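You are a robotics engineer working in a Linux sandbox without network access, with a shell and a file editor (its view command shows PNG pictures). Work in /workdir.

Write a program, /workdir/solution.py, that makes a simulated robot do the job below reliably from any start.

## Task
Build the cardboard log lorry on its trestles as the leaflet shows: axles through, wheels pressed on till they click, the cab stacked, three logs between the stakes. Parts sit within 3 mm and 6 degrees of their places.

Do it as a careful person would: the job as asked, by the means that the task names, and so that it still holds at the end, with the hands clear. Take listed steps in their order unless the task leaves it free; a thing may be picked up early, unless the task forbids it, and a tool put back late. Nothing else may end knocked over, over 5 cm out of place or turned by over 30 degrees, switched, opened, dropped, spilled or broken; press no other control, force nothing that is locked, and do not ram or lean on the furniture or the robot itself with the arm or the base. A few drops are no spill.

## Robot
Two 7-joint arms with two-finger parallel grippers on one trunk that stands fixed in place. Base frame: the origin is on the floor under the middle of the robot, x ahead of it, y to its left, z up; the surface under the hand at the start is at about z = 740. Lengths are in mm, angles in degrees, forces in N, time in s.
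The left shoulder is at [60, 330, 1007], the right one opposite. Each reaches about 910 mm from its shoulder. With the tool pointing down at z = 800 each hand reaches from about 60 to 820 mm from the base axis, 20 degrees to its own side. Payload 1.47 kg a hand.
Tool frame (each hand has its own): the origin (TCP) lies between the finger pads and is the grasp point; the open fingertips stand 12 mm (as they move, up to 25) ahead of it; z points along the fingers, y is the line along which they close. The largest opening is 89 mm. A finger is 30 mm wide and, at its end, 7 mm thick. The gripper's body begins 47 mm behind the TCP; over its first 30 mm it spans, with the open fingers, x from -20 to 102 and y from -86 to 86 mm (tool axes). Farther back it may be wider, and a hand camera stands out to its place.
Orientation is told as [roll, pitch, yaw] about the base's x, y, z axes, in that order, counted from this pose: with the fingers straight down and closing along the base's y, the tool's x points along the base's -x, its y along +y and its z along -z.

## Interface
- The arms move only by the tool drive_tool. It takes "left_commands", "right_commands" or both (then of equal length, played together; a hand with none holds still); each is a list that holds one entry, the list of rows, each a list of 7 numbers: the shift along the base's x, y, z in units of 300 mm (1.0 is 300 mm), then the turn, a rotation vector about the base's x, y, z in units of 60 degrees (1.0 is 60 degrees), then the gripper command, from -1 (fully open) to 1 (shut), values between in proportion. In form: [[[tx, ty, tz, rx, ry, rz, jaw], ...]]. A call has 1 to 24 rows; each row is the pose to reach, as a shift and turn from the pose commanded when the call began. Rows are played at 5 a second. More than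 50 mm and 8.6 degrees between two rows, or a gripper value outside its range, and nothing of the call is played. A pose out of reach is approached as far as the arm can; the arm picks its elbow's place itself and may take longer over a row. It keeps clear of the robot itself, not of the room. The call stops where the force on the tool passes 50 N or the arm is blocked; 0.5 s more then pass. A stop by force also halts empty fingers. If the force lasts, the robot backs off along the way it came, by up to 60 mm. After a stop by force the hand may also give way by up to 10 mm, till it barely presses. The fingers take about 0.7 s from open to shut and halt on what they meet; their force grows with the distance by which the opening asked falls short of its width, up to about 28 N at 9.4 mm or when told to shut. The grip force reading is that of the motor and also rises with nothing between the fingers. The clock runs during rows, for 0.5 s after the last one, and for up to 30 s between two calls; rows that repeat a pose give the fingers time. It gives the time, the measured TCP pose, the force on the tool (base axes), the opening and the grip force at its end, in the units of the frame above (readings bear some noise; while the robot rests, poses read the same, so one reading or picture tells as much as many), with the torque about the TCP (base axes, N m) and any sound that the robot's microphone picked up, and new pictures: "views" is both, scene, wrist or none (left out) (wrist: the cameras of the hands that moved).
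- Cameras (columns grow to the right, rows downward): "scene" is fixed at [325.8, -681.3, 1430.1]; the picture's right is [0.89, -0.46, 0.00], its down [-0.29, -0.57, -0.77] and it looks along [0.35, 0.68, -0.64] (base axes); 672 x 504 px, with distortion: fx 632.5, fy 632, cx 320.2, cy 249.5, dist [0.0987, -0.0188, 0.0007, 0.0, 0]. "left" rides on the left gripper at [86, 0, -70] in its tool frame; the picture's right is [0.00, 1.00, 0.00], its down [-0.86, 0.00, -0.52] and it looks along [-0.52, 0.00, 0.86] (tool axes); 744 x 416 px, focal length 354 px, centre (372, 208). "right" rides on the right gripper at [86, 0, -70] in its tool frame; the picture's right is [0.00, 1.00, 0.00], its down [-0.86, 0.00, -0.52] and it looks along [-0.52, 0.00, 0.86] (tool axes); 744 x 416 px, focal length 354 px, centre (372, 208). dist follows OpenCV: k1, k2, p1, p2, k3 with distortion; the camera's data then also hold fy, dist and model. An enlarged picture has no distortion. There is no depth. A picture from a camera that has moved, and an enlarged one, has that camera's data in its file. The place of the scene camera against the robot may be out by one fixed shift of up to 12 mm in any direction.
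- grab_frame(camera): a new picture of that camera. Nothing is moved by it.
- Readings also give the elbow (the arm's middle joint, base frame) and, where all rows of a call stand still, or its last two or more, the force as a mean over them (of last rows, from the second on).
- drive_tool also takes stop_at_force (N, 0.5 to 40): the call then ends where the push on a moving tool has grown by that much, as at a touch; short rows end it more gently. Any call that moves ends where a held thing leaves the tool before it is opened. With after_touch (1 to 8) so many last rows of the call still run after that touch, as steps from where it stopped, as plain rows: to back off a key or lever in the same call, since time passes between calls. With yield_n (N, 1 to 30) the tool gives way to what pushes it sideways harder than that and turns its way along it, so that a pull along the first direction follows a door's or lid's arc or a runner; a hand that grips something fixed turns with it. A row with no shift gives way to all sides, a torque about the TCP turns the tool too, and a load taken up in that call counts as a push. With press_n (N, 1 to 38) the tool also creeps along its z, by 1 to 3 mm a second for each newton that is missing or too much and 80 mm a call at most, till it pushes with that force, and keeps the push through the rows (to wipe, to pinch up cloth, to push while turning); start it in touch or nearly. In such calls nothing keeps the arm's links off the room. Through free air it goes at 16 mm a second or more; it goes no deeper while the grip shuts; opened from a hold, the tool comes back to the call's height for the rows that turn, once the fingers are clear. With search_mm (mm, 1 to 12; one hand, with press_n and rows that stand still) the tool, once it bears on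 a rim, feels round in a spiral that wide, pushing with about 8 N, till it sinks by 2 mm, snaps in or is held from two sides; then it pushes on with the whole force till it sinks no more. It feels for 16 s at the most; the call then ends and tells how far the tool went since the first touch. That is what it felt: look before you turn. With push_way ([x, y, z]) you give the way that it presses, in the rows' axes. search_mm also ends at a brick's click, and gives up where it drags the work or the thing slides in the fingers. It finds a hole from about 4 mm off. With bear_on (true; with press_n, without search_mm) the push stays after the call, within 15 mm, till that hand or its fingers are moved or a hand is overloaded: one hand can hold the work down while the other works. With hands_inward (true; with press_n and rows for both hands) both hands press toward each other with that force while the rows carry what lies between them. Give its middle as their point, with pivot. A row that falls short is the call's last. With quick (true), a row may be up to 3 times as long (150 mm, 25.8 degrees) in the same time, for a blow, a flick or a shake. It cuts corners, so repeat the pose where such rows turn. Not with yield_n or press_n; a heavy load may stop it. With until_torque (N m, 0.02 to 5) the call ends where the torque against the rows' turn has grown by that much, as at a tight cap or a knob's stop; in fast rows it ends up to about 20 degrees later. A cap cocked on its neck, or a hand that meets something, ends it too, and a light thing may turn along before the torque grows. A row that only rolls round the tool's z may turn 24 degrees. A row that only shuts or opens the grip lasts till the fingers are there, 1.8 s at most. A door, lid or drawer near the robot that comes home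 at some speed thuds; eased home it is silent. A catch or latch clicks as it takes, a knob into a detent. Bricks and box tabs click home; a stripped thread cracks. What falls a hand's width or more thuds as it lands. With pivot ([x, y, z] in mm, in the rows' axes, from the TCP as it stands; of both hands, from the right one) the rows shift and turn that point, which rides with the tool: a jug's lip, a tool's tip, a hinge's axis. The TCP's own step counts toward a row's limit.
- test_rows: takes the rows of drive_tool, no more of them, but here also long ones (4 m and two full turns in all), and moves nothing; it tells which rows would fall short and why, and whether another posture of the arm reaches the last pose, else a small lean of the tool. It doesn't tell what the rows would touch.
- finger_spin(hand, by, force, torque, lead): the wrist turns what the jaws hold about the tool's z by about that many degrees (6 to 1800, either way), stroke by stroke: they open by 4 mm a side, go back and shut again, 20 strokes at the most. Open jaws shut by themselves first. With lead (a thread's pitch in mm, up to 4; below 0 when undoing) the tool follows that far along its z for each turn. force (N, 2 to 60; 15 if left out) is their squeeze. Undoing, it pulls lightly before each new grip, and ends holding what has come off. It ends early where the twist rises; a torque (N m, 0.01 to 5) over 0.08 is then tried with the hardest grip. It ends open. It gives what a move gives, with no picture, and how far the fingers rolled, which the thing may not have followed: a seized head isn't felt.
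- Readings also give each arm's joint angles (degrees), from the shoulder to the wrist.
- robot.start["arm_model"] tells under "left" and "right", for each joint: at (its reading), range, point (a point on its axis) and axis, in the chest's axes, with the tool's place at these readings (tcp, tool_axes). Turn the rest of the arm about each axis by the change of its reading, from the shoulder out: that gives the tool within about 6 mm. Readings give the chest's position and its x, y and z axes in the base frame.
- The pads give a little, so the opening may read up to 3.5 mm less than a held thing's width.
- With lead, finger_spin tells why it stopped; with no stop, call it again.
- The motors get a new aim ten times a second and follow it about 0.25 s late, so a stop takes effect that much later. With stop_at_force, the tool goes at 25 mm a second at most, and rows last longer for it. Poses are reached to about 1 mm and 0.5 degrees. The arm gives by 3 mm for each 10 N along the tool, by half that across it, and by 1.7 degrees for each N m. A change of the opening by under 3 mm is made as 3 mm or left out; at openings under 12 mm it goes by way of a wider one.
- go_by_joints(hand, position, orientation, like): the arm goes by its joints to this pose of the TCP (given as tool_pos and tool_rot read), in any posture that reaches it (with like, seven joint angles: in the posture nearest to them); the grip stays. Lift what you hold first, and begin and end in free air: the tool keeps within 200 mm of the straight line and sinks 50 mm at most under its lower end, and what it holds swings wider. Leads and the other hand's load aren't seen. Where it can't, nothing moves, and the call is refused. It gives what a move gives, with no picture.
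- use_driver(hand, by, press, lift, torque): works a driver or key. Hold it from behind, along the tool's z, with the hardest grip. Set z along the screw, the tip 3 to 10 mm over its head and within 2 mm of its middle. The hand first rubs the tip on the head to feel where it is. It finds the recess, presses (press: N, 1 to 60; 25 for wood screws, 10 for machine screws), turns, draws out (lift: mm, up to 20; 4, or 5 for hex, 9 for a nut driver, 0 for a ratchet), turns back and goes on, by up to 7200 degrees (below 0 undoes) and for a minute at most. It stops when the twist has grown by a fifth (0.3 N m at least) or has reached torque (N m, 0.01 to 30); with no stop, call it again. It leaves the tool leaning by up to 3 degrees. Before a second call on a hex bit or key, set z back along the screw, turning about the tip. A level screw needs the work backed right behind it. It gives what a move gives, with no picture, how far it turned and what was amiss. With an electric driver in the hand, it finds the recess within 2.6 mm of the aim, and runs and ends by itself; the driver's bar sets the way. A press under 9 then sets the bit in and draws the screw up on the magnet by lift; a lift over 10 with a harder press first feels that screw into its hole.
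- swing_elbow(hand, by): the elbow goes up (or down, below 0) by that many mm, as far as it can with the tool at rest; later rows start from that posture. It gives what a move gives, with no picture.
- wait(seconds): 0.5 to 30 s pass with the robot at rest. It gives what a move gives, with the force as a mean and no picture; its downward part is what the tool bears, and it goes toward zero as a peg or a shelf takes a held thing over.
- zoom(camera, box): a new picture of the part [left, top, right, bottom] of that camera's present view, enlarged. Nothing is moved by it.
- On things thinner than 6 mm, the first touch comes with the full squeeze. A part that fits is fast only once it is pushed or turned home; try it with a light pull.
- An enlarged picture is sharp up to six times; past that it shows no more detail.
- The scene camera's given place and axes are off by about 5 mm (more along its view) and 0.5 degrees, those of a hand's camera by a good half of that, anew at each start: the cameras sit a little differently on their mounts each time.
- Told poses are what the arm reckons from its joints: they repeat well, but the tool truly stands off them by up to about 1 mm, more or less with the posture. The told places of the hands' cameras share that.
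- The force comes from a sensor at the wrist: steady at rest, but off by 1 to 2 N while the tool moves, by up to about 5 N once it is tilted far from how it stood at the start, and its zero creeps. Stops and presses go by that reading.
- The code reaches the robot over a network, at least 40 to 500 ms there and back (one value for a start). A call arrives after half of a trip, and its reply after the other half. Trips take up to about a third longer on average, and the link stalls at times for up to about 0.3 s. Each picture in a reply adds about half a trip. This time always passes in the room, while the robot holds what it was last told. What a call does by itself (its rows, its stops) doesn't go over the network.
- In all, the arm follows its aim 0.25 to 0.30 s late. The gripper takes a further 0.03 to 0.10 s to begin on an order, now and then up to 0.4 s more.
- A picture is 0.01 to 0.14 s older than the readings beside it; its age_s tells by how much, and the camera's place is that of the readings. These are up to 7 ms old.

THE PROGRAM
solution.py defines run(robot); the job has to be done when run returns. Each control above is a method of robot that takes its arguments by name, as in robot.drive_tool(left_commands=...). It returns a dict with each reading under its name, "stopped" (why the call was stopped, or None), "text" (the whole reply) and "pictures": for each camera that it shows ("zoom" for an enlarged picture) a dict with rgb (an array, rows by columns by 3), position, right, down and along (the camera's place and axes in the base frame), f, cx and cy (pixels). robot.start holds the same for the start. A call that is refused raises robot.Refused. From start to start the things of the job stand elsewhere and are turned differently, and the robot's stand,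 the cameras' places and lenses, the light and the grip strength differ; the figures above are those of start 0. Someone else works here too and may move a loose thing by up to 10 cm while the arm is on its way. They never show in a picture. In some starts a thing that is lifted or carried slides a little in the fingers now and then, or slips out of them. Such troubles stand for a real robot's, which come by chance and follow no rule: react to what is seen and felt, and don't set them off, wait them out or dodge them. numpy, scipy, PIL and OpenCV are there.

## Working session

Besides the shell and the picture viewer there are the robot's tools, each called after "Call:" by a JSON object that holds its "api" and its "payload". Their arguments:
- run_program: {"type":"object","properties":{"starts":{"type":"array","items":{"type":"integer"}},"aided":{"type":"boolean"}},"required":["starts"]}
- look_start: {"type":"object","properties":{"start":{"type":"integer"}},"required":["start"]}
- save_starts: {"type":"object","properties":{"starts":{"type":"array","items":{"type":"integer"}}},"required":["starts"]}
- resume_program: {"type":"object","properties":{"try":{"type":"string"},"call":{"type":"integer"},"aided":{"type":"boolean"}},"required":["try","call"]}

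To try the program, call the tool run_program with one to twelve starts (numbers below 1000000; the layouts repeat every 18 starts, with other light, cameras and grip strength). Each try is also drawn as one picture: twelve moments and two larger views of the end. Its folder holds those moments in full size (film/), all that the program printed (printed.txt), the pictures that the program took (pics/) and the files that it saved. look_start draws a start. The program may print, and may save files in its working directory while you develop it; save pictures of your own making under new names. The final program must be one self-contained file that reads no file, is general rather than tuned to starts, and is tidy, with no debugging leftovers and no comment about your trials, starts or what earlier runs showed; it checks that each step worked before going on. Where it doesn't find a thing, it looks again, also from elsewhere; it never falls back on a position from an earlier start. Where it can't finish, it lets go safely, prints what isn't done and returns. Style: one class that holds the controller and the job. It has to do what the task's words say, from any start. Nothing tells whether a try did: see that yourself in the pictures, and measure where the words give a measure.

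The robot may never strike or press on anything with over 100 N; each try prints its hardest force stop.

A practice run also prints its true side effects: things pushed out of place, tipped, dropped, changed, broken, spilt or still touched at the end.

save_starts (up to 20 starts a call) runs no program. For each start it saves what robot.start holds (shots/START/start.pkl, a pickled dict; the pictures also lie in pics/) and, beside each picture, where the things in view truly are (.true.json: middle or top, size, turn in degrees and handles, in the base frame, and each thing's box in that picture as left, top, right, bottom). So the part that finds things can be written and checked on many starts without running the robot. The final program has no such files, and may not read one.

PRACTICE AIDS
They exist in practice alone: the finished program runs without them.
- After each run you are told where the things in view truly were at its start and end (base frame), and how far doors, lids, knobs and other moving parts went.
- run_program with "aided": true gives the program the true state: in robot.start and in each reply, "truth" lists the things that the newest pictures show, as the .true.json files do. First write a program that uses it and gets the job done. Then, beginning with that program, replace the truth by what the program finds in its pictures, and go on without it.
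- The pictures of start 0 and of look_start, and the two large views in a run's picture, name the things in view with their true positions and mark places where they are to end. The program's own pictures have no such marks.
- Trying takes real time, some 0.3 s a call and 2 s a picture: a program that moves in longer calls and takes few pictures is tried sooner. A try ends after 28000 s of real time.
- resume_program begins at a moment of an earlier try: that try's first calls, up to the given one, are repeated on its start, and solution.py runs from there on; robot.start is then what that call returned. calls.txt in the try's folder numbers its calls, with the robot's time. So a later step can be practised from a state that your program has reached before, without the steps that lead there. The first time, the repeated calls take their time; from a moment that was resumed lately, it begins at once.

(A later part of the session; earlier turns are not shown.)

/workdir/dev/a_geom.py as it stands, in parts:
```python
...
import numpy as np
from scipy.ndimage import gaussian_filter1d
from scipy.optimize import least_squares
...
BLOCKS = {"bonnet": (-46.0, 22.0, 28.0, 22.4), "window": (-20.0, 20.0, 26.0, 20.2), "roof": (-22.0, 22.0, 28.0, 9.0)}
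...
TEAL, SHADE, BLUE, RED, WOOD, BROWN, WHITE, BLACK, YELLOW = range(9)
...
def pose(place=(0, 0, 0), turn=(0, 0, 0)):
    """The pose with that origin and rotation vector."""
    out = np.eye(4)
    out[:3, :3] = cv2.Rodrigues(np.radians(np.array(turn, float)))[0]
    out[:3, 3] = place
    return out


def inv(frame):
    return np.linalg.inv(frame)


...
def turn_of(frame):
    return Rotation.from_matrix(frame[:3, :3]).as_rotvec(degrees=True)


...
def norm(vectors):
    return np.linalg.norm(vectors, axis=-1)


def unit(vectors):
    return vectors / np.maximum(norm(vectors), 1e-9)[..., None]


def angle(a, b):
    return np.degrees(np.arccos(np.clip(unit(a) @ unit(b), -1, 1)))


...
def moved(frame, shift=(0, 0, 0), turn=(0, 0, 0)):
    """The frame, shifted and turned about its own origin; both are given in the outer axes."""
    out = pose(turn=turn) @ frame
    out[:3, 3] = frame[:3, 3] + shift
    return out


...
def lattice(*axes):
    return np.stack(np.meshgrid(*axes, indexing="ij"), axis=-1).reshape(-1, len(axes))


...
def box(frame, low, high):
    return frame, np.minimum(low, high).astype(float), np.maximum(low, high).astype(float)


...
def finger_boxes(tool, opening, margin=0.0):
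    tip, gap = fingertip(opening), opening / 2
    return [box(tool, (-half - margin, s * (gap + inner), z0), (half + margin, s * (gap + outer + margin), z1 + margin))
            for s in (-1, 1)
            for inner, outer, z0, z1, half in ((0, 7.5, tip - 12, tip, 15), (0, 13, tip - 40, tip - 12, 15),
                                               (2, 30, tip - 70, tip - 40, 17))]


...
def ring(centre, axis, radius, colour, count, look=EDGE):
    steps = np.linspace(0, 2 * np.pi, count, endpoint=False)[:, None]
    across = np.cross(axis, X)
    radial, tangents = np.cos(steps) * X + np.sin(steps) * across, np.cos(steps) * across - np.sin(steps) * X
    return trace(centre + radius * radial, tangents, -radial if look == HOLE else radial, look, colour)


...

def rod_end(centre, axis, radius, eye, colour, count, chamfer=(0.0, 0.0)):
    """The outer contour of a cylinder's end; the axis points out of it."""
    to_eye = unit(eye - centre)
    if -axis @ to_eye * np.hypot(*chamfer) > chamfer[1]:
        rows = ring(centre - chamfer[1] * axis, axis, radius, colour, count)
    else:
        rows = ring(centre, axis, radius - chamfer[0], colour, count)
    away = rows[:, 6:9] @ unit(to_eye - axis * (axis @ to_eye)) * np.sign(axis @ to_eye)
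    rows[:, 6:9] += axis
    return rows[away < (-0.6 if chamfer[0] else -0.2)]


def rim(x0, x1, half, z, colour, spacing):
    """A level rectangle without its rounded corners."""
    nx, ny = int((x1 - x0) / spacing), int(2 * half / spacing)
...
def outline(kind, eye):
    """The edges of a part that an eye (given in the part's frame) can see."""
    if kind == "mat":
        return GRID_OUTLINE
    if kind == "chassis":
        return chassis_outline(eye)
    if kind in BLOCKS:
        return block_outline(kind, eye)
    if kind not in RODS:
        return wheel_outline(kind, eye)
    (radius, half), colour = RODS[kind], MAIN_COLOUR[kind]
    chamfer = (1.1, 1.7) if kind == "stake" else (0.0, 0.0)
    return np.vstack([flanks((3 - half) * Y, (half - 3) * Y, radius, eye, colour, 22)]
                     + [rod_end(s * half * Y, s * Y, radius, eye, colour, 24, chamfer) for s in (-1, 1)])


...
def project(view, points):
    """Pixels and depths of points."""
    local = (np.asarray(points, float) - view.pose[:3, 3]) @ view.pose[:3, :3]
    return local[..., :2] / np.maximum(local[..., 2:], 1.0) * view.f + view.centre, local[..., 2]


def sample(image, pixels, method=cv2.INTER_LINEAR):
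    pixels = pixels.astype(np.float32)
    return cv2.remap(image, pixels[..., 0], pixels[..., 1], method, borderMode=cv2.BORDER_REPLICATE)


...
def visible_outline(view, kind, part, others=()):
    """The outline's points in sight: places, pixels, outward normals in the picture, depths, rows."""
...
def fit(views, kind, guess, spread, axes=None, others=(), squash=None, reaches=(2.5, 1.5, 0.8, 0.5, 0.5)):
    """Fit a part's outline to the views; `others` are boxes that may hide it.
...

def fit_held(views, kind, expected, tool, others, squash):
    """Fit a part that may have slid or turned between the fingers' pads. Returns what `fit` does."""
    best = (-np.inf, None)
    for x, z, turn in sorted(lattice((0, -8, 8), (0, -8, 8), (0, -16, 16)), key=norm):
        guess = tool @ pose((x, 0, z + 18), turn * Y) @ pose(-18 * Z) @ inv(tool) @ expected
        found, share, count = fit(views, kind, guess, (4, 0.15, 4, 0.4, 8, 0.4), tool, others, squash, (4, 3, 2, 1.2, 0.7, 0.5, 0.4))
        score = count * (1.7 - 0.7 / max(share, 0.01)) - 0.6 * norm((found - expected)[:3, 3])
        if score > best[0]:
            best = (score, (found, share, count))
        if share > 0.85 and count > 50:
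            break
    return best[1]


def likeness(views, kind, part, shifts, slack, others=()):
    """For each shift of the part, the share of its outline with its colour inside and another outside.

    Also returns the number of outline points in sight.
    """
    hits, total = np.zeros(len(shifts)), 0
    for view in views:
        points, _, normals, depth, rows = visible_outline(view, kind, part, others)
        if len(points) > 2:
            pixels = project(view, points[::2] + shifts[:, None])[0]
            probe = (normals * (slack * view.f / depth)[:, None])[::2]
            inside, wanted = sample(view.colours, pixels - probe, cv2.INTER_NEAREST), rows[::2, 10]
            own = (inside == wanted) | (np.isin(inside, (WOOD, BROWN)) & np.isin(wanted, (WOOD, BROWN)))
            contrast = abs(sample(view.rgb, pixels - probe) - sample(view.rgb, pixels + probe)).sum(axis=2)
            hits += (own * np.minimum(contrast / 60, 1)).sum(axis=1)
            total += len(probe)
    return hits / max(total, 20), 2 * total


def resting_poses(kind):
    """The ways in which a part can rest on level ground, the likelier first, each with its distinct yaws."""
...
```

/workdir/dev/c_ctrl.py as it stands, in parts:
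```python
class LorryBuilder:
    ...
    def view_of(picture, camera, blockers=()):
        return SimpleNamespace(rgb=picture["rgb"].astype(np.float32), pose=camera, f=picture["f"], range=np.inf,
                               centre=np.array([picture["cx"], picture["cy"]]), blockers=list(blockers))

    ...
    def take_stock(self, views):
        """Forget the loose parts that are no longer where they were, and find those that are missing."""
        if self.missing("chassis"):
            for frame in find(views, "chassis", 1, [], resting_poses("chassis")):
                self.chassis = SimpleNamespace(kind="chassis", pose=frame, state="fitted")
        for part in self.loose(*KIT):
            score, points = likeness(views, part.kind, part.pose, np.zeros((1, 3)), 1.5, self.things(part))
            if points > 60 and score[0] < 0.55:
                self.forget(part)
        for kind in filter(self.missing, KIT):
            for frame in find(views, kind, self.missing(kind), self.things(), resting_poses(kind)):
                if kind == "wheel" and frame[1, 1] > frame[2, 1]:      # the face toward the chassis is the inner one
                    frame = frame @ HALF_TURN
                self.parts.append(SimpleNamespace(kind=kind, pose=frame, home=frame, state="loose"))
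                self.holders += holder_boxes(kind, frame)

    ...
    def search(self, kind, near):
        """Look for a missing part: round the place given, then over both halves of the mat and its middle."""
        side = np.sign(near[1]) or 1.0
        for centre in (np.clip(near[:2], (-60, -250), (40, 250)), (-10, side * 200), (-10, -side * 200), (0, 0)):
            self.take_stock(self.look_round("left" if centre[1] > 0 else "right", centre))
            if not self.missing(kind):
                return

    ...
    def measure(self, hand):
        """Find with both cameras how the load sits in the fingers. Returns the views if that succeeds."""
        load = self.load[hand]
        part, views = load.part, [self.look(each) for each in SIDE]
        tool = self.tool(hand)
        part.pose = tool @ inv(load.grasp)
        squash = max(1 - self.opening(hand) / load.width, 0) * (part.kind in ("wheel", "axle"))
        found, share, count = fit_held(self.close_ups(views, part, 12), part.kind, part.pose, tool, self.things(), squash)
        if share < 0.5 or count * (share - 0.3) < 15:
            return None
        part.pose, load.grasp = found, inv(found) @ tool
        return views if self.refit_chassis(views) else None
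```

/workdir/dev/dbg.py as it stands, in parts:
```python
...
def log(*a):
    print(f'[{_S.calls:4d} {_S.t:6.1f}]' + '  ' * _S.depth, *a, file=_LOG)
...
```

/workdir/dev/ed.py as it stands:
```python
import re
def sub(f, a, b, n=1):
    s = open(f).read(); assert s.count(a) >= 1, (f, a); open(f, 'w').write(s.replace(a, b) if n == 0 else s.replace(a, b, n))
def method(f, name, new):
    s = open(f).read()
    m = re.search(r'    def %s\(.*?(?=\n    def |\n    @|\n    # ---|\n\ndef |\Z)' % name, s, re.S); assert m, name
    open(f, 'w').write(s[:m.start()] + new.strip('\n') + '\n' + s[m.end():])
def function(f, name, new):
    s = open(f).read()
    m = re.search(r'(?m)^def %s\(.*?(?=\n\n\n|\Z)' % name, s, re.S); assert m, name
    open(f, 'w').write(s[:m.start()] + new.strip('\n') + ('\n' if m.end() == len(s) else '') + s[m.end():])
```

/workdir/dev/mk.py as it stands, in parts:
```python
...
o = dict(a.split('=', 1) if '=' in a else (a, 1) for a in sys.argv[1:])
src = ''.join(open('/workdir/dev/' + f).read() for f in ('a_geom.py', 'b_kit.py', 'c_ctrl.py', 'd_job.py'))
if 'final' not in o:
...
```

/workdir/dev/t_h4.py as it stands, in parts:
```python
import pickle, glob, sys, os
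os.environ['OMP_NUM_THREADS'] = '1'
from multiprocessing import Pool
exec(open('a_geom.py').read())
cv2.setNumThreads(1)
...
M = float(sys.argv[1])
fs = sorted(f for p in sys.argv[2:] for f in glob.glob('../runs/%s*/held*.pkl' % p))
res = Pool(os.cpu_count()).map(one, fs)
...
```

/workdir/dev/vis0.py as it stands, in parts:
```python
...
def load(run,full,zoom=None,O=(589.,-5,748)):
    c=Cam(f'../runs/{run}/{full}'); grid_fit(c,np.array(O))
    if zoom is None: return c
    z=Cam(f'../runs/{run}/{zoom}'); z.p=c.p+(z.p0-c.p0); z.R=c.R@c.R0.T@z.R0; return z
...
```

View /workdir/dev/m.jpg

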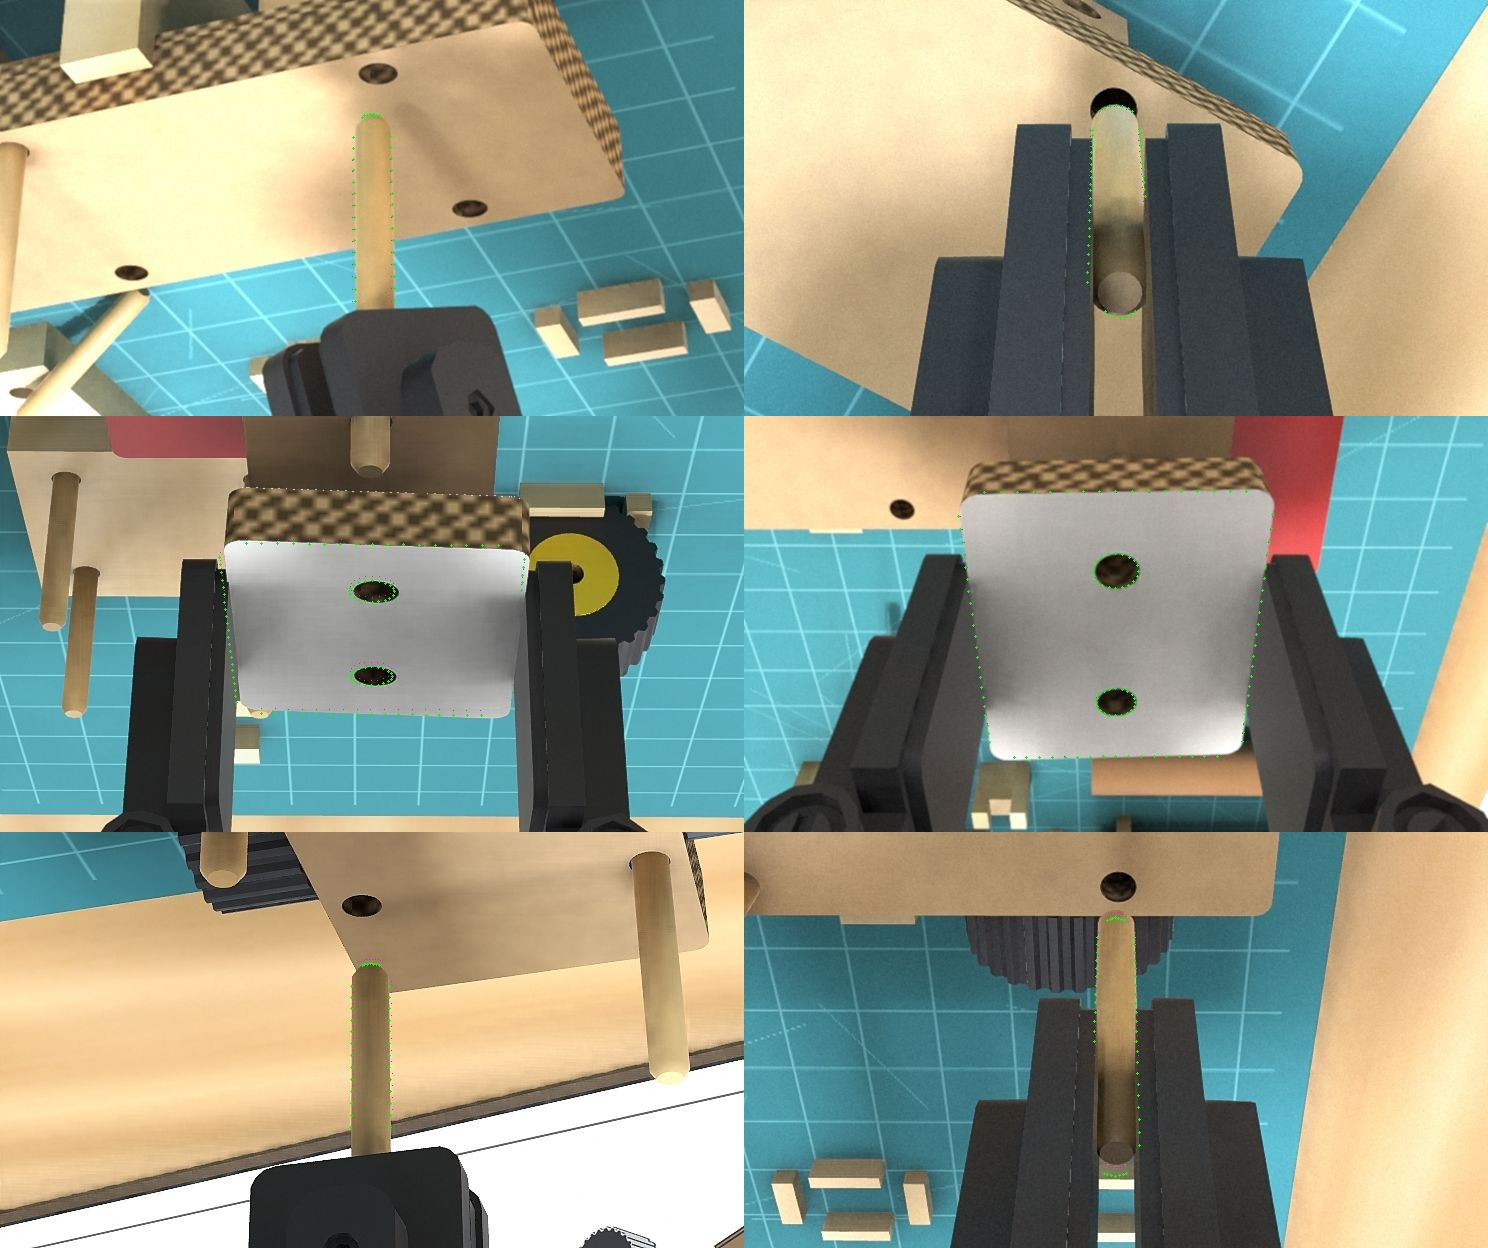

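```bash
cd /workdir/dev && cat > t_h5.py <<'EOF'
import pickle, glob, sys, os
os.environ['OMP_NUM_THREADS'] = '1'
from multiprocessing import Pool
src = open('a_geom.py').read().replace("rod_end(s * half * Y, s * Y, radius, eye, colour, 24, chamfer)", "rod_end(s * half * Y, s * Y, radius, eye, colour, 48 if kind == 'stake' else 24, chamfer)")
exec(src)
cv2.setNumThreads(1)
def allfits(views, kind, expected, tool, others, squash):
    out = []
    starts = [(0, 0, 0, 2)] + [(*s, 4) for s in sorted(lattice((0, -8, 8), (0, -8, 8), (0, -16, 16)), key=norm)]
    for x, z, turn, reach in starts:
        guess = tool @ pose((x, 0, z + 18), turn * Y) @ pose(-18 * Z) @ inv(tool) @ expected
        found, share, count = fit(views, kind, guess, (4, 0.15, 4, 0.4, 8, 0.4), tool, others, squash, [r for r in (4, 3, 2, 1.2, 0.7, 0.5, 0.4) if r <= reach])
        loose = [fit(views, kind, found, [1e-3] * 6, tool, others, squash, (r,))[1:] for r in (1.0, 1.5)]
        out.append((found, share, count, *loose[0], *loose[1]))
    return out
def one(f):
    vs, kind, exp, tool, oth, sq, out = pickle.load(open(f, 'rb'))
    for v in vs:
        v.rgb = v.rgb.astype(np.float32)
        bl = list(v.blockers)
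        for i in (0, 1, 3, 4, 6, 7, 9, 10):
            fr, lo, hi = bl[i]; lo, hi = lo.copy(), hi.copy()
            if hi[1] + lo[1] > 0: lo[1] -= 0.5
            else: hi[1] += 0.5
            bl[i] = (fr, lo, hi)
        v.blockers = bl
    rng = np.random.default_rng(len(f) + int(f[-7:-4]))
    res = [(exp, allfits(vs, kind, exp, tool, oth, sq))]
    for k in range(2):
        x, z, turn = rng.uniform(-1, 1, 3) * (8, 8, 15)
        e2 = tool @ pose((x, 0, z + 18), turn * Y) @ pose(-18 * Z) @ inv(tool) @ exp
        res.append((e2, allfits(vs, kind, e2, tool, oth, sq)))
    return f, kind, tool, out, res
fs = sorted(f for p in sys.argv[1:] for f in glob.glob('../runs/%s*/held*.pkl' % p) if '022_start32' not in f)
pickle.dump(Pool(2).map(one, fs), open('/tmp/h5.pkl', 'wb'))
EOF
time python t_h5.py 021 022 023 024
cat > t_h6.py <<'EOF'
import pickle, sys
exec(open('a_geom.py').read()); exec(open('b_kit.py').read())
R = pickle.load(open('/tmp/h5.pkl', 'rb'))
def dist(e, f, kind):
    return norm((f - e)[:3, 3]), (norm(turn_of(f @ inv(e))) if kind in BLOCKS else angle(f[:3, 1], e[:3, 1]))
def choose(e, fits, kind, col, ws, wt, mode):
    base = fits[0][col + 1] / max(fits[0][col], .01)
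    def sc(t):
        s, n = t[col], t[col + 1]; d, r = dist(e, t[0], kind)
        if mode == 'old': return n * (1.7 - 0.7 / max(s, .01)) - 0.6 * d
        if mode == 'share': return s - ws * d - wt * r
        if mode == 'soft': return n / (n / max(s, .01) + 20) - ws * d - wt * r
        return n / max(n / max(s, .01), base) - ws * d - wt * r
    return max(fits, key=sc)
ref = {f: choose(res[0][0], res[0][1], kind, 3, 0.02, 0.006, 'base')[0] for f, kind, tool, out, res in R}
for f, kind, tool, out, res in R:
    d = dist(out[0], ref[f], kind)
    if d[0] > 1.2 or d[1] > 2.5: print(f[8:-4], kind, 'old vs ref', np.round(d, 1), 'ref vs exp', np.round(dist(res[0][0], ref[f], kind), 1))
for mode in ('old', 'share', 'soft', 'base'):
  for col in (1, 3, 5):
    for ws, wt in ((0.003, 0.001), (0.006, 0.002), (0.012, 0.004))[:1 if mode == 'old' else 3]:
        bad = [{}, {}]
        for f, kind, tool, out, res in R:
            for k, (e, fits) in enumerate(res):
                d = dist(choose(e, fits, kind, col, ws, wt, mode)[0], ref[f], kind)
                if d[0] > 2 or d[1] > 3: bad[k > 0][kind] = bad[k > 0].get(kind, 0) + 1
        print(mode, col, ws, bad)
print(len(R))
EOF
python t_h6.py
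```

```text
022_start19/held054 stake old vs ref [2.  0.6] ref vs exp [1.1 0.7]
022_start27/held041 stake old vs ref [1.8 1.3] ref vs exp [0.5 1.5]
022_start35/held035 roof old vs ref [1.2 0.6] ref vs exp [0.9 0.2]
024_start10/held072 stake old vs ref [2.1 1.2] ref vs exp [1.  1.3]
024_start10/held082 stake old vs ref [ 6.3 15.5] ref vs exp [0.4 0.4]
old 1 0.003 [{'roof': 1, 'stake': 2}, {'axle': 4, 'wheel': 10, 'stake': 15, 'roof': 1, 'log': 12}]
old 3 0.003 [{'stake': 2}, {'axle': 4, 'wheel': 10, 'stake': 16, 'log': 13}]
old 5 0.003 [{'stake': 2}, {'axle': 4, 'wheel': 10, 'stake': 16, 'log': 13}]
share 1 0.003 [{'roof': 1, 'stake': 2}, {'axle': 4, 'wheel': 11, 'stake': 14, 'roof': 1, 'log': 12}]
share 1 0.006 [{'stake': 2}, {'axle': 5, 'wheel': 10, 'stake': 14, 'roof': 1, 'log': 12}]
share 1 0.012 [{'stake': 2}, {'axle': 5, 'wheel': 11, 'stake': 14, 'roof': 1, 'log': 12}]
share 3 0.003 [{'stake': 2, 'wheel': 1}, {'axle': 4, 'wheel': 10, 'stake': 13, 'log': 13}]
share 3 0.006 [{'wheel': 1, 'stake': 1}, {'axle': 4, 'wheel': 10, 'stake': 13, 'log': 13}]
share 3 0.012 [{'wheel': 1}, {'axle': 4, 'wheel': 10, 'stake': 13, 'log': 13}]
share 5 0.003 [{'stake': 1}, {'axle': 4, 'wheel': 10, 'stake': 13, 'log': 13}]
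share 5 0.006 [{'stake': 1}, {'axle': 4, 'wheel': 10, 'stake': 13, 'log': 13}]
share 5 0.012 [{}, {'axle': 4, 'wheel': 11, 'stake': 13, 'log': 14}]
soft 1 0.003 [{'roof': 1, 'stake': 2}, {'axle': 4, 'wheel': 10, 'stake': 14, 'roof': 1, 'log': 12}]
soft 1 0.006 [{'stake': 2}, {'axle': 5, 'wheel': 10, 'stake': 14, 'roof': 1, 'log': 12}]
soft 1 0.012 [{'stake': 2}, {'axle': 5, 'wheel': 11, 'stake': 14, 'roof': 1, 'log': 12}]
soft 3 0.003 [{'stake': 1}, {'axle': 4, 'wheel': 10, 'stake': 15, 'log': 13}]
soft 3 0.006 [{}, {'axle': 4, 'wheel': 10, 'stake': 14, 'log': 13}]
soft 3 0.012 [{}, {'axle': 5, 'wheel': 10, 'stake': 14, 'log': 13}]
soft 5 0.003 [{'stake': 2}, {'axle': 4, 'wheel': 10, 'stake': 13, 'log': 13}]
soft 5 0.006 [{'stake': 1}, {'axle': 4, 'wheel': 10, 'stake': 13, 'log': 13}]
soft 5 0.012 [{}, {'axle': 4, 'wheel': 10, 'stake': 13, 'log': 13}]
base 1 0.003 [{'roof': 1, 'stake': 1}, {'axle': 4, 'wheel': 11, 'stake': 15, 'roof': 1, 'log': 12}]
base 1 0.006 [{'stake': 1}, {'axle': 5, 'wheel': 11, 'stake': 15, 'roof': 1, 'log': 12}]
base 1 0.012 [{'stake': 1}, {'axle': 5, 'wheel': 12, 'stake': 15, 'roof': 1, 'log': 12}]
base 3 0.003 [{'stake': 1}, {'axle': 4, 'wheel': 10, 'stake': 15, 'log': 13}]
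base 3 0.006 [{}, {'axle': 4, 'wheel': 10, 'stake': 15, 'log': 13}]
base 3 0.012 [{}, {'axle': 4, 'wheel': 10, 'stake': 15, 'log': 13}]
base 5 0.003 [{'stake': 1}, {'axle': 4, 'wheel': 10, 'stake': 14, 'log': 13}]
base 5 0.006 [{'stake': 1}, {'axle': 4, 'wheel': 10, 'stake': 14, 'log': 13}]
base 5 0.012 [{}, {'axle': 4, 'wheel': 10, 'stake': 14, 'log': 14}]
146
real	4m4.273s
user	7m57.627s
sys	0m0.663s
```

```bash
cd /workdir/dev && cat > t_h7.py <<'EOF'
exec(open('t_h6.py').read().split("for f, kind, tool, out, res in R:\n    d = dist(out")[0])
np.set_printoptions(precision=1, suppress=True)
for f, kind, tool, out, res in R:
    for k, (e, fits) in enumerate(res):
        c = choose(e, fits, kind, 3, 0.006, 0.002, 'soft')
        d = dist(c[0], ref[f], kind)
        if d[0] > 2 or d[1] > 3:
            a = tool[:3, :3].T
            near = min(fits, key=lambda t: sum(dist(t[0], ref[f], kind)))
            print(f[8:-4], kind, 'slip', a @ (ref[f] - e)[:3, 3], '%.0f' % (a @ turn_of(ref[f] @ inv(e)))[1], 'err', a @ (c[0] - ref[f])[:3, 3], '%.0f' % d[1], 'q %.2f/%.2f' % (c[1], c[3]), 'nearest', np.round(dist(near[0], ref[f], kind), 1), 'q %.2f' % near[3])
EOF
python t_h7.py
```

```text
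022_start19/held008 axle slip [ 1.2 -0.2  0.3] 11 err [-4.5  0.  -4.6] 0 q 0.54/0.59 nearest [3.8 2.4] q 0.54
022_start19/held013 wheel slip [ 7.7 -0.1  3.4] 4 err [-0.7  0.2 -1. ] 4 q 0.38/0.50 nearest [1.2 4.5] q 0.50
022_start19/held013 wheel slip [-6.7 -0.1  5.7] -10 err [-0.8  0.2 -0.9] 4 q 0.40/0.48 nearest [1.2 4.5] q 0.48
022_start19/held016 wheel slip [ 6.6 -0.2 -8.1] 5 err [-0.5  0.3 -1.1] 4 q 0.38/0.48 nearest [1.2 3.9] q 0.47
022_start19/held020 wheel slip [-5.1 -0.   1.8] 8 err [-1.4  0.2 -0.7] 5 q 0.32/0.47 nearest [5.2 0. ] q 0.28
022_start19/held039 stake slip [-6.2  0.1 -4.7] 0 err [ 6.7 -0.1  1. ] 16 q 0.59/0.78 nearest [0. 0.] q 0.78
022_start19/held054 stake slip [ 7.3 -0.1  1.5] 2 err [-0.1 -0.  -2.1] 0 q 0.72/0.79 nearest [2.1 0.2] q 0.79
022_start19/held054 stake slip [-2.8 -0.1 -4.8] -8 err [ 0.1 -0.  12.2] 0 q 0.55/0.65 nearest [2.2 3.2] q 0.67
022_start26/held008 axle slip [ 1.3 -0.  -0.2] 10 err [1.4 0.  0.7] 5 q 0.44/0.54 nearest [1.6 4.9] q 0.54
022_start26/held036 stake slip [ 4.   0.1 -1.5] 2 err [-6.2 -0.   9.7] 0 q 0.60/0.68 nearest [4.4 0.8] q 0.64
022_start26/held046 stake slip [3.1 0.1 2.9] 2 err [1.4 0.  2.7] 12 q 0.58/0.68 nearest [6.7 0.5] q 0.65
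022_start26/held063 log slip [ 3.5 -0.  -3.1] -7 err [-9.1  0.  -0. ] 0 q 0.60/0.62 nearest [5.4 0. ] q 0.60
022_start26/held065 log slip [-3.8 -0.  -3.8] -1 err [ 4.2 -0.   0. ] 0 q 0.62/0.63 nearest [4.2 0. ] q 0.63
022_start27/held008 axle slip [ 1.7 -0.1  0.4] 10 err [-5.1  0.  -5.2] 0 q 0.53/0.56 nearest [1.7 5.1] q 0.39
022_start27/held063 log slip [ 3.8 -0.  -4.5] -7 err [-0.2 -0.1 -2.5] 3 q 0.47/0.58 nearest [2.2 1.9] q 0.38
022_start27/held063 log slip [ 7.8 -0.   3. ] 7 err [-0.2 -0.1 -2.5] 3 q 0.48/0.58 nearest [2.5 3.4] q 0.58
022_start27/held065 log slip [-3.8 -0.  -4. ] -1 err [ 4.9 -0.   0. ] 0 q 0.54/0.57 nearest [4.9 0. ] q 0.57
022_start30/held036 stake slip [ 4.6 -0.1 -1.6] 2 err [ 3.7 -0.  10.5] 1 q 0.72/0.80 nearest [3.8 2.9] q 0.64
022_start30/held041 stake slip [-3.3  0.   9.5] 10 err [0.9 0.  0.1] 4 q 0.60/0.84 nearest [0.9 4.2] q 0.84
022_start30/held041 stake slip [ 7.6  0.  -2.1] 7 err [ 1.4 -0.  -2.2] 2 q 0.90/0.92 nearest [0. 0.] q 0.73
022_start30/held051 stake slip [-4.  -0.2 -5.2] 9 err [1.6 0.1 0.8] 5 q 0.66/0.75 nearest [1.8 4.8] q 0.75
022_start30/held058 log slip [ 6.8  0.  -0.6] -12 err [-0.1 -0.1  2.3] 3 q 0.44/0.67 nearest [4.  0.1] q 0.56
022_start30/held063 log slip [ 3.1  0.  -4.3] -7 err [-0.   0.1 -0.3] 3 q 0.48/0.54 nearest [0.4 3.4] q 0.54
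022_start30/held065 log slip [-3.9  0.  -3.4] -1 err [4.1 0.  0. ] 0 q 0.62/0.65 nearest [4.1 0. ] q 0.65
022_start35/held055 stake slip [-2.2  0.1  5.1] -4 err [ 8.4 -0.  -7.9] 8 q 0.74/0.84 nearest [3.8 0.1] q 0.71
022_start35/held055 stake slip [0.1 0.1 2.2] -9 err [ 0.8 -0.   1.1] 4 q 0.61/0.74 nearest [3.7 0.1] q 0.61
023_start19/held008 axle slip [ 1.5 -0.  -0.2] 10 err [-3.7 -0.  -3.7] 0 q 0.59/0.64 nearest [5.2 0. ] q 0.64
023_start19/held013 wheel slip [6.9 0.1 3.6] 4 err [-1.1 -0.  -0.5] 5 q 0.53/0.71 nearest [4.7 0.5] q 0.33
023_start19/held013 wheel slip [-7.8  0.1  6. ] -10 err [-1.1 -0.  -0.5] 5 q 0.52/0.68 nearest [1.3 4.5] q 0.68
023_start19/held017 wheel slip [-3.2 -0.3 -1.1] -9 err [ 0.9  0.4 -2.6] 4 q 0.34/0.55 nearest [2.8 3.6] q 0.55
023_start35/held013 wheel slip [7.3 0.  3.5] 4 err [-0.7  0.  -0.3] 3 q 0.48/0.60 nearest [0.8 3.1] q 0.60
023_start35/held013 wheel slip [-7.2  0.   5.9] -10 err [-0.7  0.  -0.3] 3 q 0.48/0.61 nearest [0.8 3. ] q 0.61
024_start10/held072 stake slip [6.  0.2 6.2] 11 err [ 1.7 -0.2 -2.6] 2 q 0.63/0.78 nearest [3.1 1.7] q 0.78
024_start10/held072 stake slip [-2.1  0.2 -3.6] 13 err [ 1.7 -0.3 -2.3] 1 q 0.73/0.78 nearest [2.8 1.4] q 0.78
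024_start10/held082 stake slip [-6.8 -0.3  1.6] -15 err [ 1.5  0.3 -1.7] 1 q 0.84/0.84 nearest [2.3 1. ] q 0.84
024_start3/held095 log slip [ 4.5 -0.   6.5] -8 err [-0.1  0.1 -3.9] 5 q 0.49/0.53 nearest [0.8 6.1] q 0.46
024_start7/held014 wheel slip [ 5.8 -0.1  3.7] 3 err [ 1.1  0.  -1.7] 1 q 0.40/0.56 nearest [2.  1.4] q 0.56
024_start7/held093 log slip [ 4.6 -0.   5.6] -9 err [ 0.  -0.  -2.2] 2 q 0.55/0.74 nearest [1.3 1.5] q 0.70
024_start7/held103 log slip [-0.8 -0.  -1.5] 8 err [-0.2 -0.   2.5] 3 q 0.42/0.52 nearest [2.5 3. ] q 0.52
024_start7/held105 log slip [-1.5 -0.   3.5] -12 err [ 0.3 -0.   6.4] 11 q 0.59/0.72 nearest [2.4 3.7] q 0.62
024_start7/held105 log slip [-7.3 -0.   4.4] 10 err [-0.2  0.1  2.8] 4 q 0.46/0.63 nearest [2.8 3.6] q 0.63
```

```bash
cd /workdir/dev && cat > e17.py <<'EOF'
from ed import *
sub('a_geom.py', '''    return [box(tool, (-half - margin, s * (gap + inner), z0), (half + margin, s * (gap + outer + margin), z1 + margin))''',
 '''    return [box(tool, (-half - margin, s * (gap + inner - margin / 2), z0), (half + margin, s * (gap + outer + margin), z1 + margin))''')
sub('a_geom.py', '''    chamfer = (1.1, 1.7) if kind == "stake" else (0.0, 0.0)''', '''    chamfer, count = ((1.1, 1.7), 48) if kind == "stake" else ((0.0, 0.0), 24)''')
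sub('a_geom.py', "rod_end(s * half * Y, s * Y, radius, eye, colour, 24, chamfer)", "rod_end(s * half * Y, s * Y, radius, eye, colour, count, chamfer)")
function('a_geom.py', 'fit_held', '''
def fit_held(views, kind, expected, tool, others, squash):
    """Fit a part that may have slid or turned between the fingers' pads. Returns what `fit` does."""
    def judged(guess, reaches):
        found, share, count = fit(views, kind, guess, (4, 0.15, 4, 0.4, 8, 0.4), tool, others, squash, reaches)
        near_share, near = fit(views, kind, found, [1e-3] * 6, tool, others, squash, (1.0,))[1:]
        slip = 0.006 * norm((found - expected)[:3, 3]) + 0.002 * norm(turn_of(found @ inv(expected)))
        return near * near_share / (near + 20 * near_share + 1e-9) - slip, (found, share, count)

    shifts = lattice(np.arange(-14, 15), [0], np.arange(-14, 15)) @ tool[:3, :3].T
    turned = [moved(expected, turn=turn * tool[:3, 1]) for turn in np.arange(-24, 25, 2)]
    support = np.reshape([likeness(views, kind, part, shifts, 0.7, others)[0] for part in turned], (len(turned), 29, 29))
    peaks = np.flatnonzero(support == maximum_filter(support, 3))
    guesses = [moved(turned[k // len(shifts)], shifts[k % len(shifts)]) for k in peaks[np.argsort(-support.flat[peaks])][:12]]
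    fits = [judged(expected, (2, 1.2, 0.7, 0.5, 0.4))] + [judged(guess, (1.2, 0.7, 0.5, 0.4)) for guess in guesses]
    return max(fits, key=lambda entry: entry[0])[1]
''')
function('a_geom.py', 'likeness', '''
def likeness(views, kind, part, shifts, slack, others=()):
    """For each shift of the part, the share of its outline with its colour inside and another outside.

    Also returns the number of outline points in sight. In enlarged pictures any colour will do.
    """
    hits, total = np.zeros(len(shifts)), 0
    for view in views:
        points, _, normals, depth, rows = visible_outline(view, kind, part, others)
        if len(points) > 2:
            pixels = project(view, points[::2] + shifts[:, None])[0]
            probe = (normals * (slack * view.f / depth)[:, None])[::2]
            contrast = abs(sample(view.rgb, pixels - probe) - sample(view.rgb, pixels + probe)).sum(axis=2)
            if view.colours is not None:
                inside, wanted = sample(view.colours, pixels - probe, cv2.INTER_NEAREST), rows[::2, 10]
                contrast *= (inside == wanted) | (np.isin(inside, (WOOD, BROWN)) & np.isin(wanted, (WOOD, BROWN)))
            hits += np.minimum(contrast / 60, 1).sum(axis=1)
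            total += len(probe)
    return hits / max(total, 20), 2 * total
''')
sub('a_geom.py', 'import gaussian_filter1d', 'import gaussian_filter1d, maximum_filter')
sub('c_ctrl.py', '''range=np.inf,
                               centre=''', '''range=np.inf,
                               colours=None, centre=''')
EOF
python e17.py && cat > t_h8.py <<'EOF'
import pickle, glob, sys, os, time
os.environ['OMP_NUM_THREADS'] = '1'
from multiprocessing import Pool
exec(open('t_h6.py').read().split("for f, kind, tool, out, res in R:\n    d = dist(out")[0])
cv2.setNumThreads(1)
np.set_printoptions(precision=1, suppress=True)
def one(i):
    f, kind, tool, out, res = R[i]
    vs, kind, exp, tool, oth, sq, out = pickle.load(open(f, 'rb'))
    for v in vs:
        v.rgb = v.rgb.astype(np.float32); v.colours = None
        bl = list(v.blockers)
        for i in (0, 1, 3, 4, 6, 7, 9, 10):
            fr, lo, hi = bl[i]; lo, hi = lo.copy(), hi.copy()
            if hi[1] + lo[1] > 0: lo[1] -= 0.5
            else: hi[1] += 0.5
            bl[i] = (fr, lo, hi)
        v.blockers = bl
    lines = []
    for k, (e, _) in enumerate(res):
        c = fit_held(vs, kind, e, tool, oth, sq)
        d = dist(c[0], ref[f], kind); a = tool[:3, :3].T
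        if d[0] > 2 or d[1] > 3 or (k == 0 and (d[0] > 1 or c[1] < .5 or c[2] * (c[1] - .3) < 15)):
            lines.append(f"{f[8:-4]} {kind} {k} slip {a @ (ref[f] - e)[:3, 3]} {(a @ turn_of(ref[f] @ inv(e)))[1]:.0f} err {a @ (c[0] - ref[f])[:3, 3]} {d[1]:.0f} q {c[1]:.2f} n {c[2]}")
    return lines
for l in sum(Pool(2).map(one, range(len(R))), []): print(l)
EOF
time python t_h8.py
```

```text
022_start19/held061 log 2 slip [2.3 0.  7.2] -11 err [ 0.   0.1 -2. ] 2 q 0.53 n 39
022_start27/held041 stake 1 slip [-2.5  0.   8.7] 10 err [  2.7  -0.1 -12.3] 26 q 0.42 n 33
022_start30/held041 stake 0 slip [-0.3  0.   0.9] 2 err [0.8 0.  0.1] 4 q 0.60 n 46
022_start30/held041 stake 1 slip [-3.3  0.   9.5] 10 err [ 3.3 -0.   1.3] 11 q 0.55 n 44
022_start30/held041 stake 2 slip [ 7.6  0.  -2.1] 7 err [-2.9 -0.2  8.9] 1 q 0.56 n 50
024_start10/held072 stake 1 slip [6.  0.2 6.2] 11 err [ 0.9 -0.3  0.2] 3 q 0.72 n 61
024_start10/held082 stake 1 slip [10.  -0.3  6.1] 11 err [2.2 0.4 1.3] 1 q 0.57 n 50
024_start10/held082 stake 2 slip [-6.8 -0.3  1.6] -15 err [1.7 0.1 0.1] 5 q 0.68 n 60
024_start7/held063 stake 0 slip [-0.3  0.1 -0. ] 1 err [-3.8 -0.1  9.4] 1 q 0.80 n 74
024_start7/held063 stake 1 slip [-7.7  0.1 -0.6] 2 err [-3.8 -0.1  9.4] 1 q 0.80 n 74
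024_start7/held063 stake 2 slip [ 4.8  0.1 -1.3] 14 err [-3.8 -0.1  9.4] 1 q 0.80 n 74
real	1m48.256s
user	3m28.889s
sys	0m1.088s
```

```bash
cd /workdir/dev && cat > t_h9.py <<'EOF'
import pickle, sys
exec(open('t_h6.py').read().split("for f, kind, tool, out, res in R:\n    d = dist(out")[0])
np.set_printoptions(precision=1, suppress=True)
ims = []
for f in sys.argv[1:]:
    f = '../runs/%s.pkl' % f
    vs, kind, exp, tool, oth, sq, out = pickle.load(open(f, 'rb'))
    row = []
    for v in vs:
        v.rgb = v.rgb.astype(np.float32); v.colours = None
        bl = list(v.blockers)
        for i in (0, 1, 3, 4, 6, 7, 9, 10):
            fr, lo, hi = bl[i]; lo, hi = lo.copy(), hi.copy()
            if hi[1] + lo[1] > 0: lo[1] -= 0.5
            else: hi[1] += 0.5
            bl[i] = (fr, lo, hi)
        v.blockers = bl
    c = fit_held(vs, kind, exp, tool, oth, sq)
    for T in (ref[f], c[0]):
        print(f[8:], [fit([v], kind, T, [1e-3] * 6, tool, oth, sq, (1.0,))[1:] for v in vs])
    for v in vs:
        im = cv2.resize(v.rgb.astype(np.uint8), None, fx=1.5, fy=1.5)
        for T, col in ((ref[f], (0, 255, 0)), (c[0], (255, 0, 0))):
            px = visible_outline(v, kind, T, oth)[1] * 1.5
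            for u in px: cv2.circle(im, (int(round(u[0])), int(round(u[1]))), 1, col, -1)
        row.append(im[:, 558 - 130:558 + 130])
    ims.append(np.hstack(row))
cv2.imwrite('m.jpg', np.hstack(ims)[..., ::-1])
EOF
python t_h9.py 024_start7/held063 022_start30/held041 022_start27/held041
```

```text
024_start7/held063.pkl [(0.9090909090909091, 40), (0.9117647058823529, 31)]
024_start7/held063.pkl [(0.9433962264150944, 50), (0.9047619047619048, 38)]
022_start30/held041.pkl [(0.7948717948717948, 31), (0.6666666666666666, 24)]
022_start30/held041.pkl [(0.875, 35), (0.7837837837837838, 29)]
022_start27/held041.pkl [(0.9047619047619048, 38), (0.5789473684210527, 22)]
022_start27/held041.pkl [(0.9047619047619048, 38), (0.5526315789473685, 21)]
```

View /workdir/dev/m.jpg

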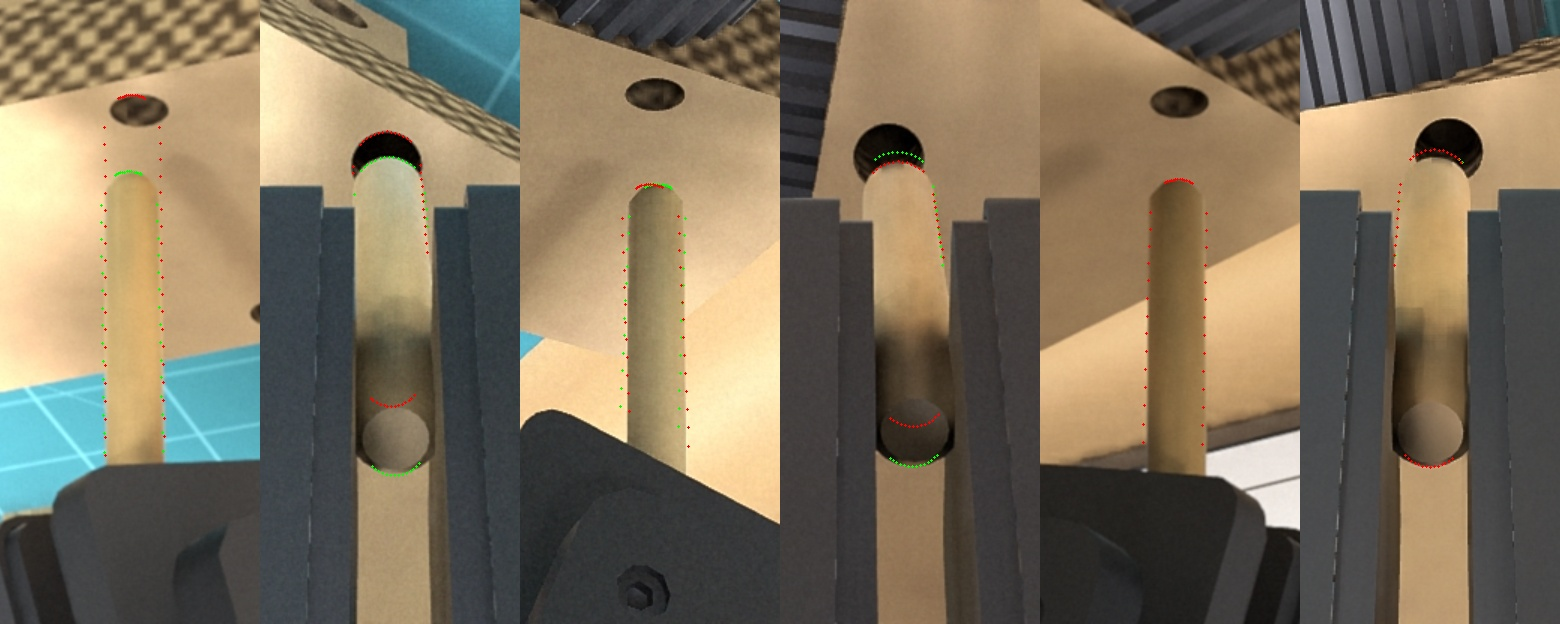

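```bash
cd /workdir/dev && python - <<'EOF'
import re, glob, numpy as np
for f in sorted(glob.glob('../runs/0[12]*/log.txt')):
    if '/024' in f: continue
    for l in open(f, errors='ignore'):
        m = re.search(r'fit#(\d+) held (\w+) at .*? d \[(.*?)\] r \[(.*?)\] q ([\d.]+) n (\d+)', l)
        if m:
            d, r = (np.array(m.group(k).split(), float) for k in (3, 4))
            if (np.linalg.norm(d) > 3.2 or abs(r[1]) > 5) and float(m.group(5)) > 0.62: print(f[8:-8], m.group(1), m.group(2), d.round(1), r[1], m.group(5), m.group(6))
EOF
```

```text
019_start34 53 stake [-2.8  0.4  1.7] -2.67 0.77 63
019_start34 55 stake [ 3.4 -0.2 -2.2] 2.88 0.83 74
022_start30 46 stake [ 3.8 -0.  -3.4] 2.3 0.91 51
022_start32 2 axle [-1.9  0.1  3.8] -0.27 0.79 194
```

```bash
cd /workdir/dev && cat > e18.py <<'EOF'
from ed import *
function('a_geom.py', 'rod_end', '''
def rod_end(centre, axis, radius, eye, colour, count, chamfer=(0.0, 0.0)):
    """The outer contour of a cylinder's end, or its whole face if that is chamfered; the axis points out of it."""
    to_eye = unit(eye - centre)
    if -axis @ to_eye * np.hypot(*chamfer) > chamfer[1]:
        rows = ring(centre - chamfer[1] * axis, axis, radius, colour, count)
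    else:
        rows = ring(centre, axis, radius - chamfer[0], colour, count)
    if chamfer[0] and axis @ to_eye > 0.4:
        return rows
    away = rows[:, 6:9] @ unit(to_eye - axis * (axis @ to_eye)) * np.sign(axis @ to_eye)
    rows[:, 6:9] += axis
    return rows[away < (-0.6 if chamfer[0] else -0.2)]
''')
sub('a_geom.py', '''    chamfer, count = ((1.1, 1.7), 48) if kind == "stake" else ((0.0, 0.0), 24)''', '''    chamfer = (1.1, 1.7) if kind == "stake" else (0.0, 0.0)''')
sub('a_geom.py', "rod_end(s * half * Y, s * Y, radius, eye, colour, count, chamfer)", "rod_end(s * half * Y, s * Y, radius, eye, colour, 24, chamfer)")
sub('a_geom.py', '''    shifts = lattice(np.arange(-14, 15), [0], np.arange(-14, 15)) @ tool[:3, :3].T
    turned = [moved(expected, turn=turn * tool[:3, 1]) for turn in np.arange(-24, 25, 2)]
    support = np.reshape([likeness(views, kind, part, shifts, 0.7, others)[0] for part in turned], (len(turned), 29, 29))
''', '''    steps = np.arange(-10, 11)
    shifts = lattice(steps, [0], steps) @ tool[:3, :3].T
    turned = [moved(expected, turn=2 * step * tool[:3, 1]) for step in steps]
    support = np.reshape([likeness(views, kind, part, shifts, 0.7, others)[0] for part in turned], (len(steps),) * 3)
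''')
sub('a_geom.py', "slip = 0.006 * norm((found - expected)[:3, 3]) + 0.002 *", "slip = 0.009 * norm((found - expected)[:3, 3]) + 0.003 *")
EOF
python e18.py && sed -i 's/for l in sum(Pool(2).map(one, range(len(R))), \[\]): print(l)/for l in sum(Pool(2).map(one, [i for i in range(len(R)) if len(sys.argv) < 2 or R[i][1] in sys.argv]), []): print(l)/' t_h8.py && time python t_h8.py stake axle && python t_h9.py 024_start7/held063 022_start30/held041 022_start27/held041 >/dev/null && echo drawn
```

```text
022_start19/held049 stake 1 slip [ 0.9 -0.1  8.3] 15 err [-0.1 -0.  -8.4] 0 q 0.54 n 26
022_start19/held054 stake 2 slip [-2.8 -0.1 -4.8] -8 err [ 0.1 -0.   3.1] 1 q 0.65 n 55
022_start26/held036 stake 1 slip [1.3 0.1 6. ] -0 err [-1.7 -0.   0. ] 4 q 0.49 n 39
022_start26/held051 stake 2 slip [-12.2  -0.    2. ] -14 err [ 8.4  0.1 -7.9] 0 q 0.72 n 52
022_start27/held041 stake 0 slip [0.5 0.  0.1] 1 err [ 0.7  0.  -1.1] 2 q 0.78 n 58
022_start27/held041 stake 1 slip [-2.5  0.   8.7] 10 err [ 2.2 -0.3 -3.8] 3 q 0.54 n 39
022_start30/held041 stake 0 slip [-0.3  0.   0.9] 2 err [ 1.5 -0.  -2.2] 2 q 0.78 n 54
022_start30/held041 stake 1 slip [-3.3  0.   9.5] 10 err [ 1.5 -0.  -2.2] 2 q 0.83 n 57
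022_start30/held041 stake 2 slip [ 7.6  0.  -2.1] 7 err [ 1.5 -0.  -2.2] 2 q 0.78 n 54
022_start35/held050 stake 1 slip [-2.6  0.2  5.4] -12 err [-0.8 -0.  -2.9] 7 q 0.48 n 26
024_start10/held072 stake 0 slip [0.2 0.2 0.9] 1 err [ 1.5 -0.3 -1.9] 2 q 0.69 n 52
024_start10/held072 stake 1 slip [6.  0.2 6.2] 11 err [ 1.4 -0.3 -1.8] 2 q 0.75 n 57
024_start10/held072 stake 2 slip [-2.1  0.2 -3.6] 13 err [ 1.5 -0.3 -1.9] 2 q 0.69 n 52
024_start10/held082 stake 0 slip [-0.3 -0.3  0.2] -0 err [ 0.8 -0.  -0.9] 1 q 0.71 n 57
024_start10/held082 stake 1 slip [10.  -0.3  6.1] 11 err [0.4 0.3 1.3] 4 q 0.62 n 49
024_start10/held082 stake 2 slip [-6.8 -0.3  1.6] -15 err [0.4 0.3 1.3] 4 q 0.61 n 49
024_start7/held053 stake 1 slip [2.1 0.1 7.3] -4 err [-0.1  0.  -3. ] 1 q 0.57 n 39
drawn
real	0m33.796s
user	1m4.926s
sys	0m0.371s
```

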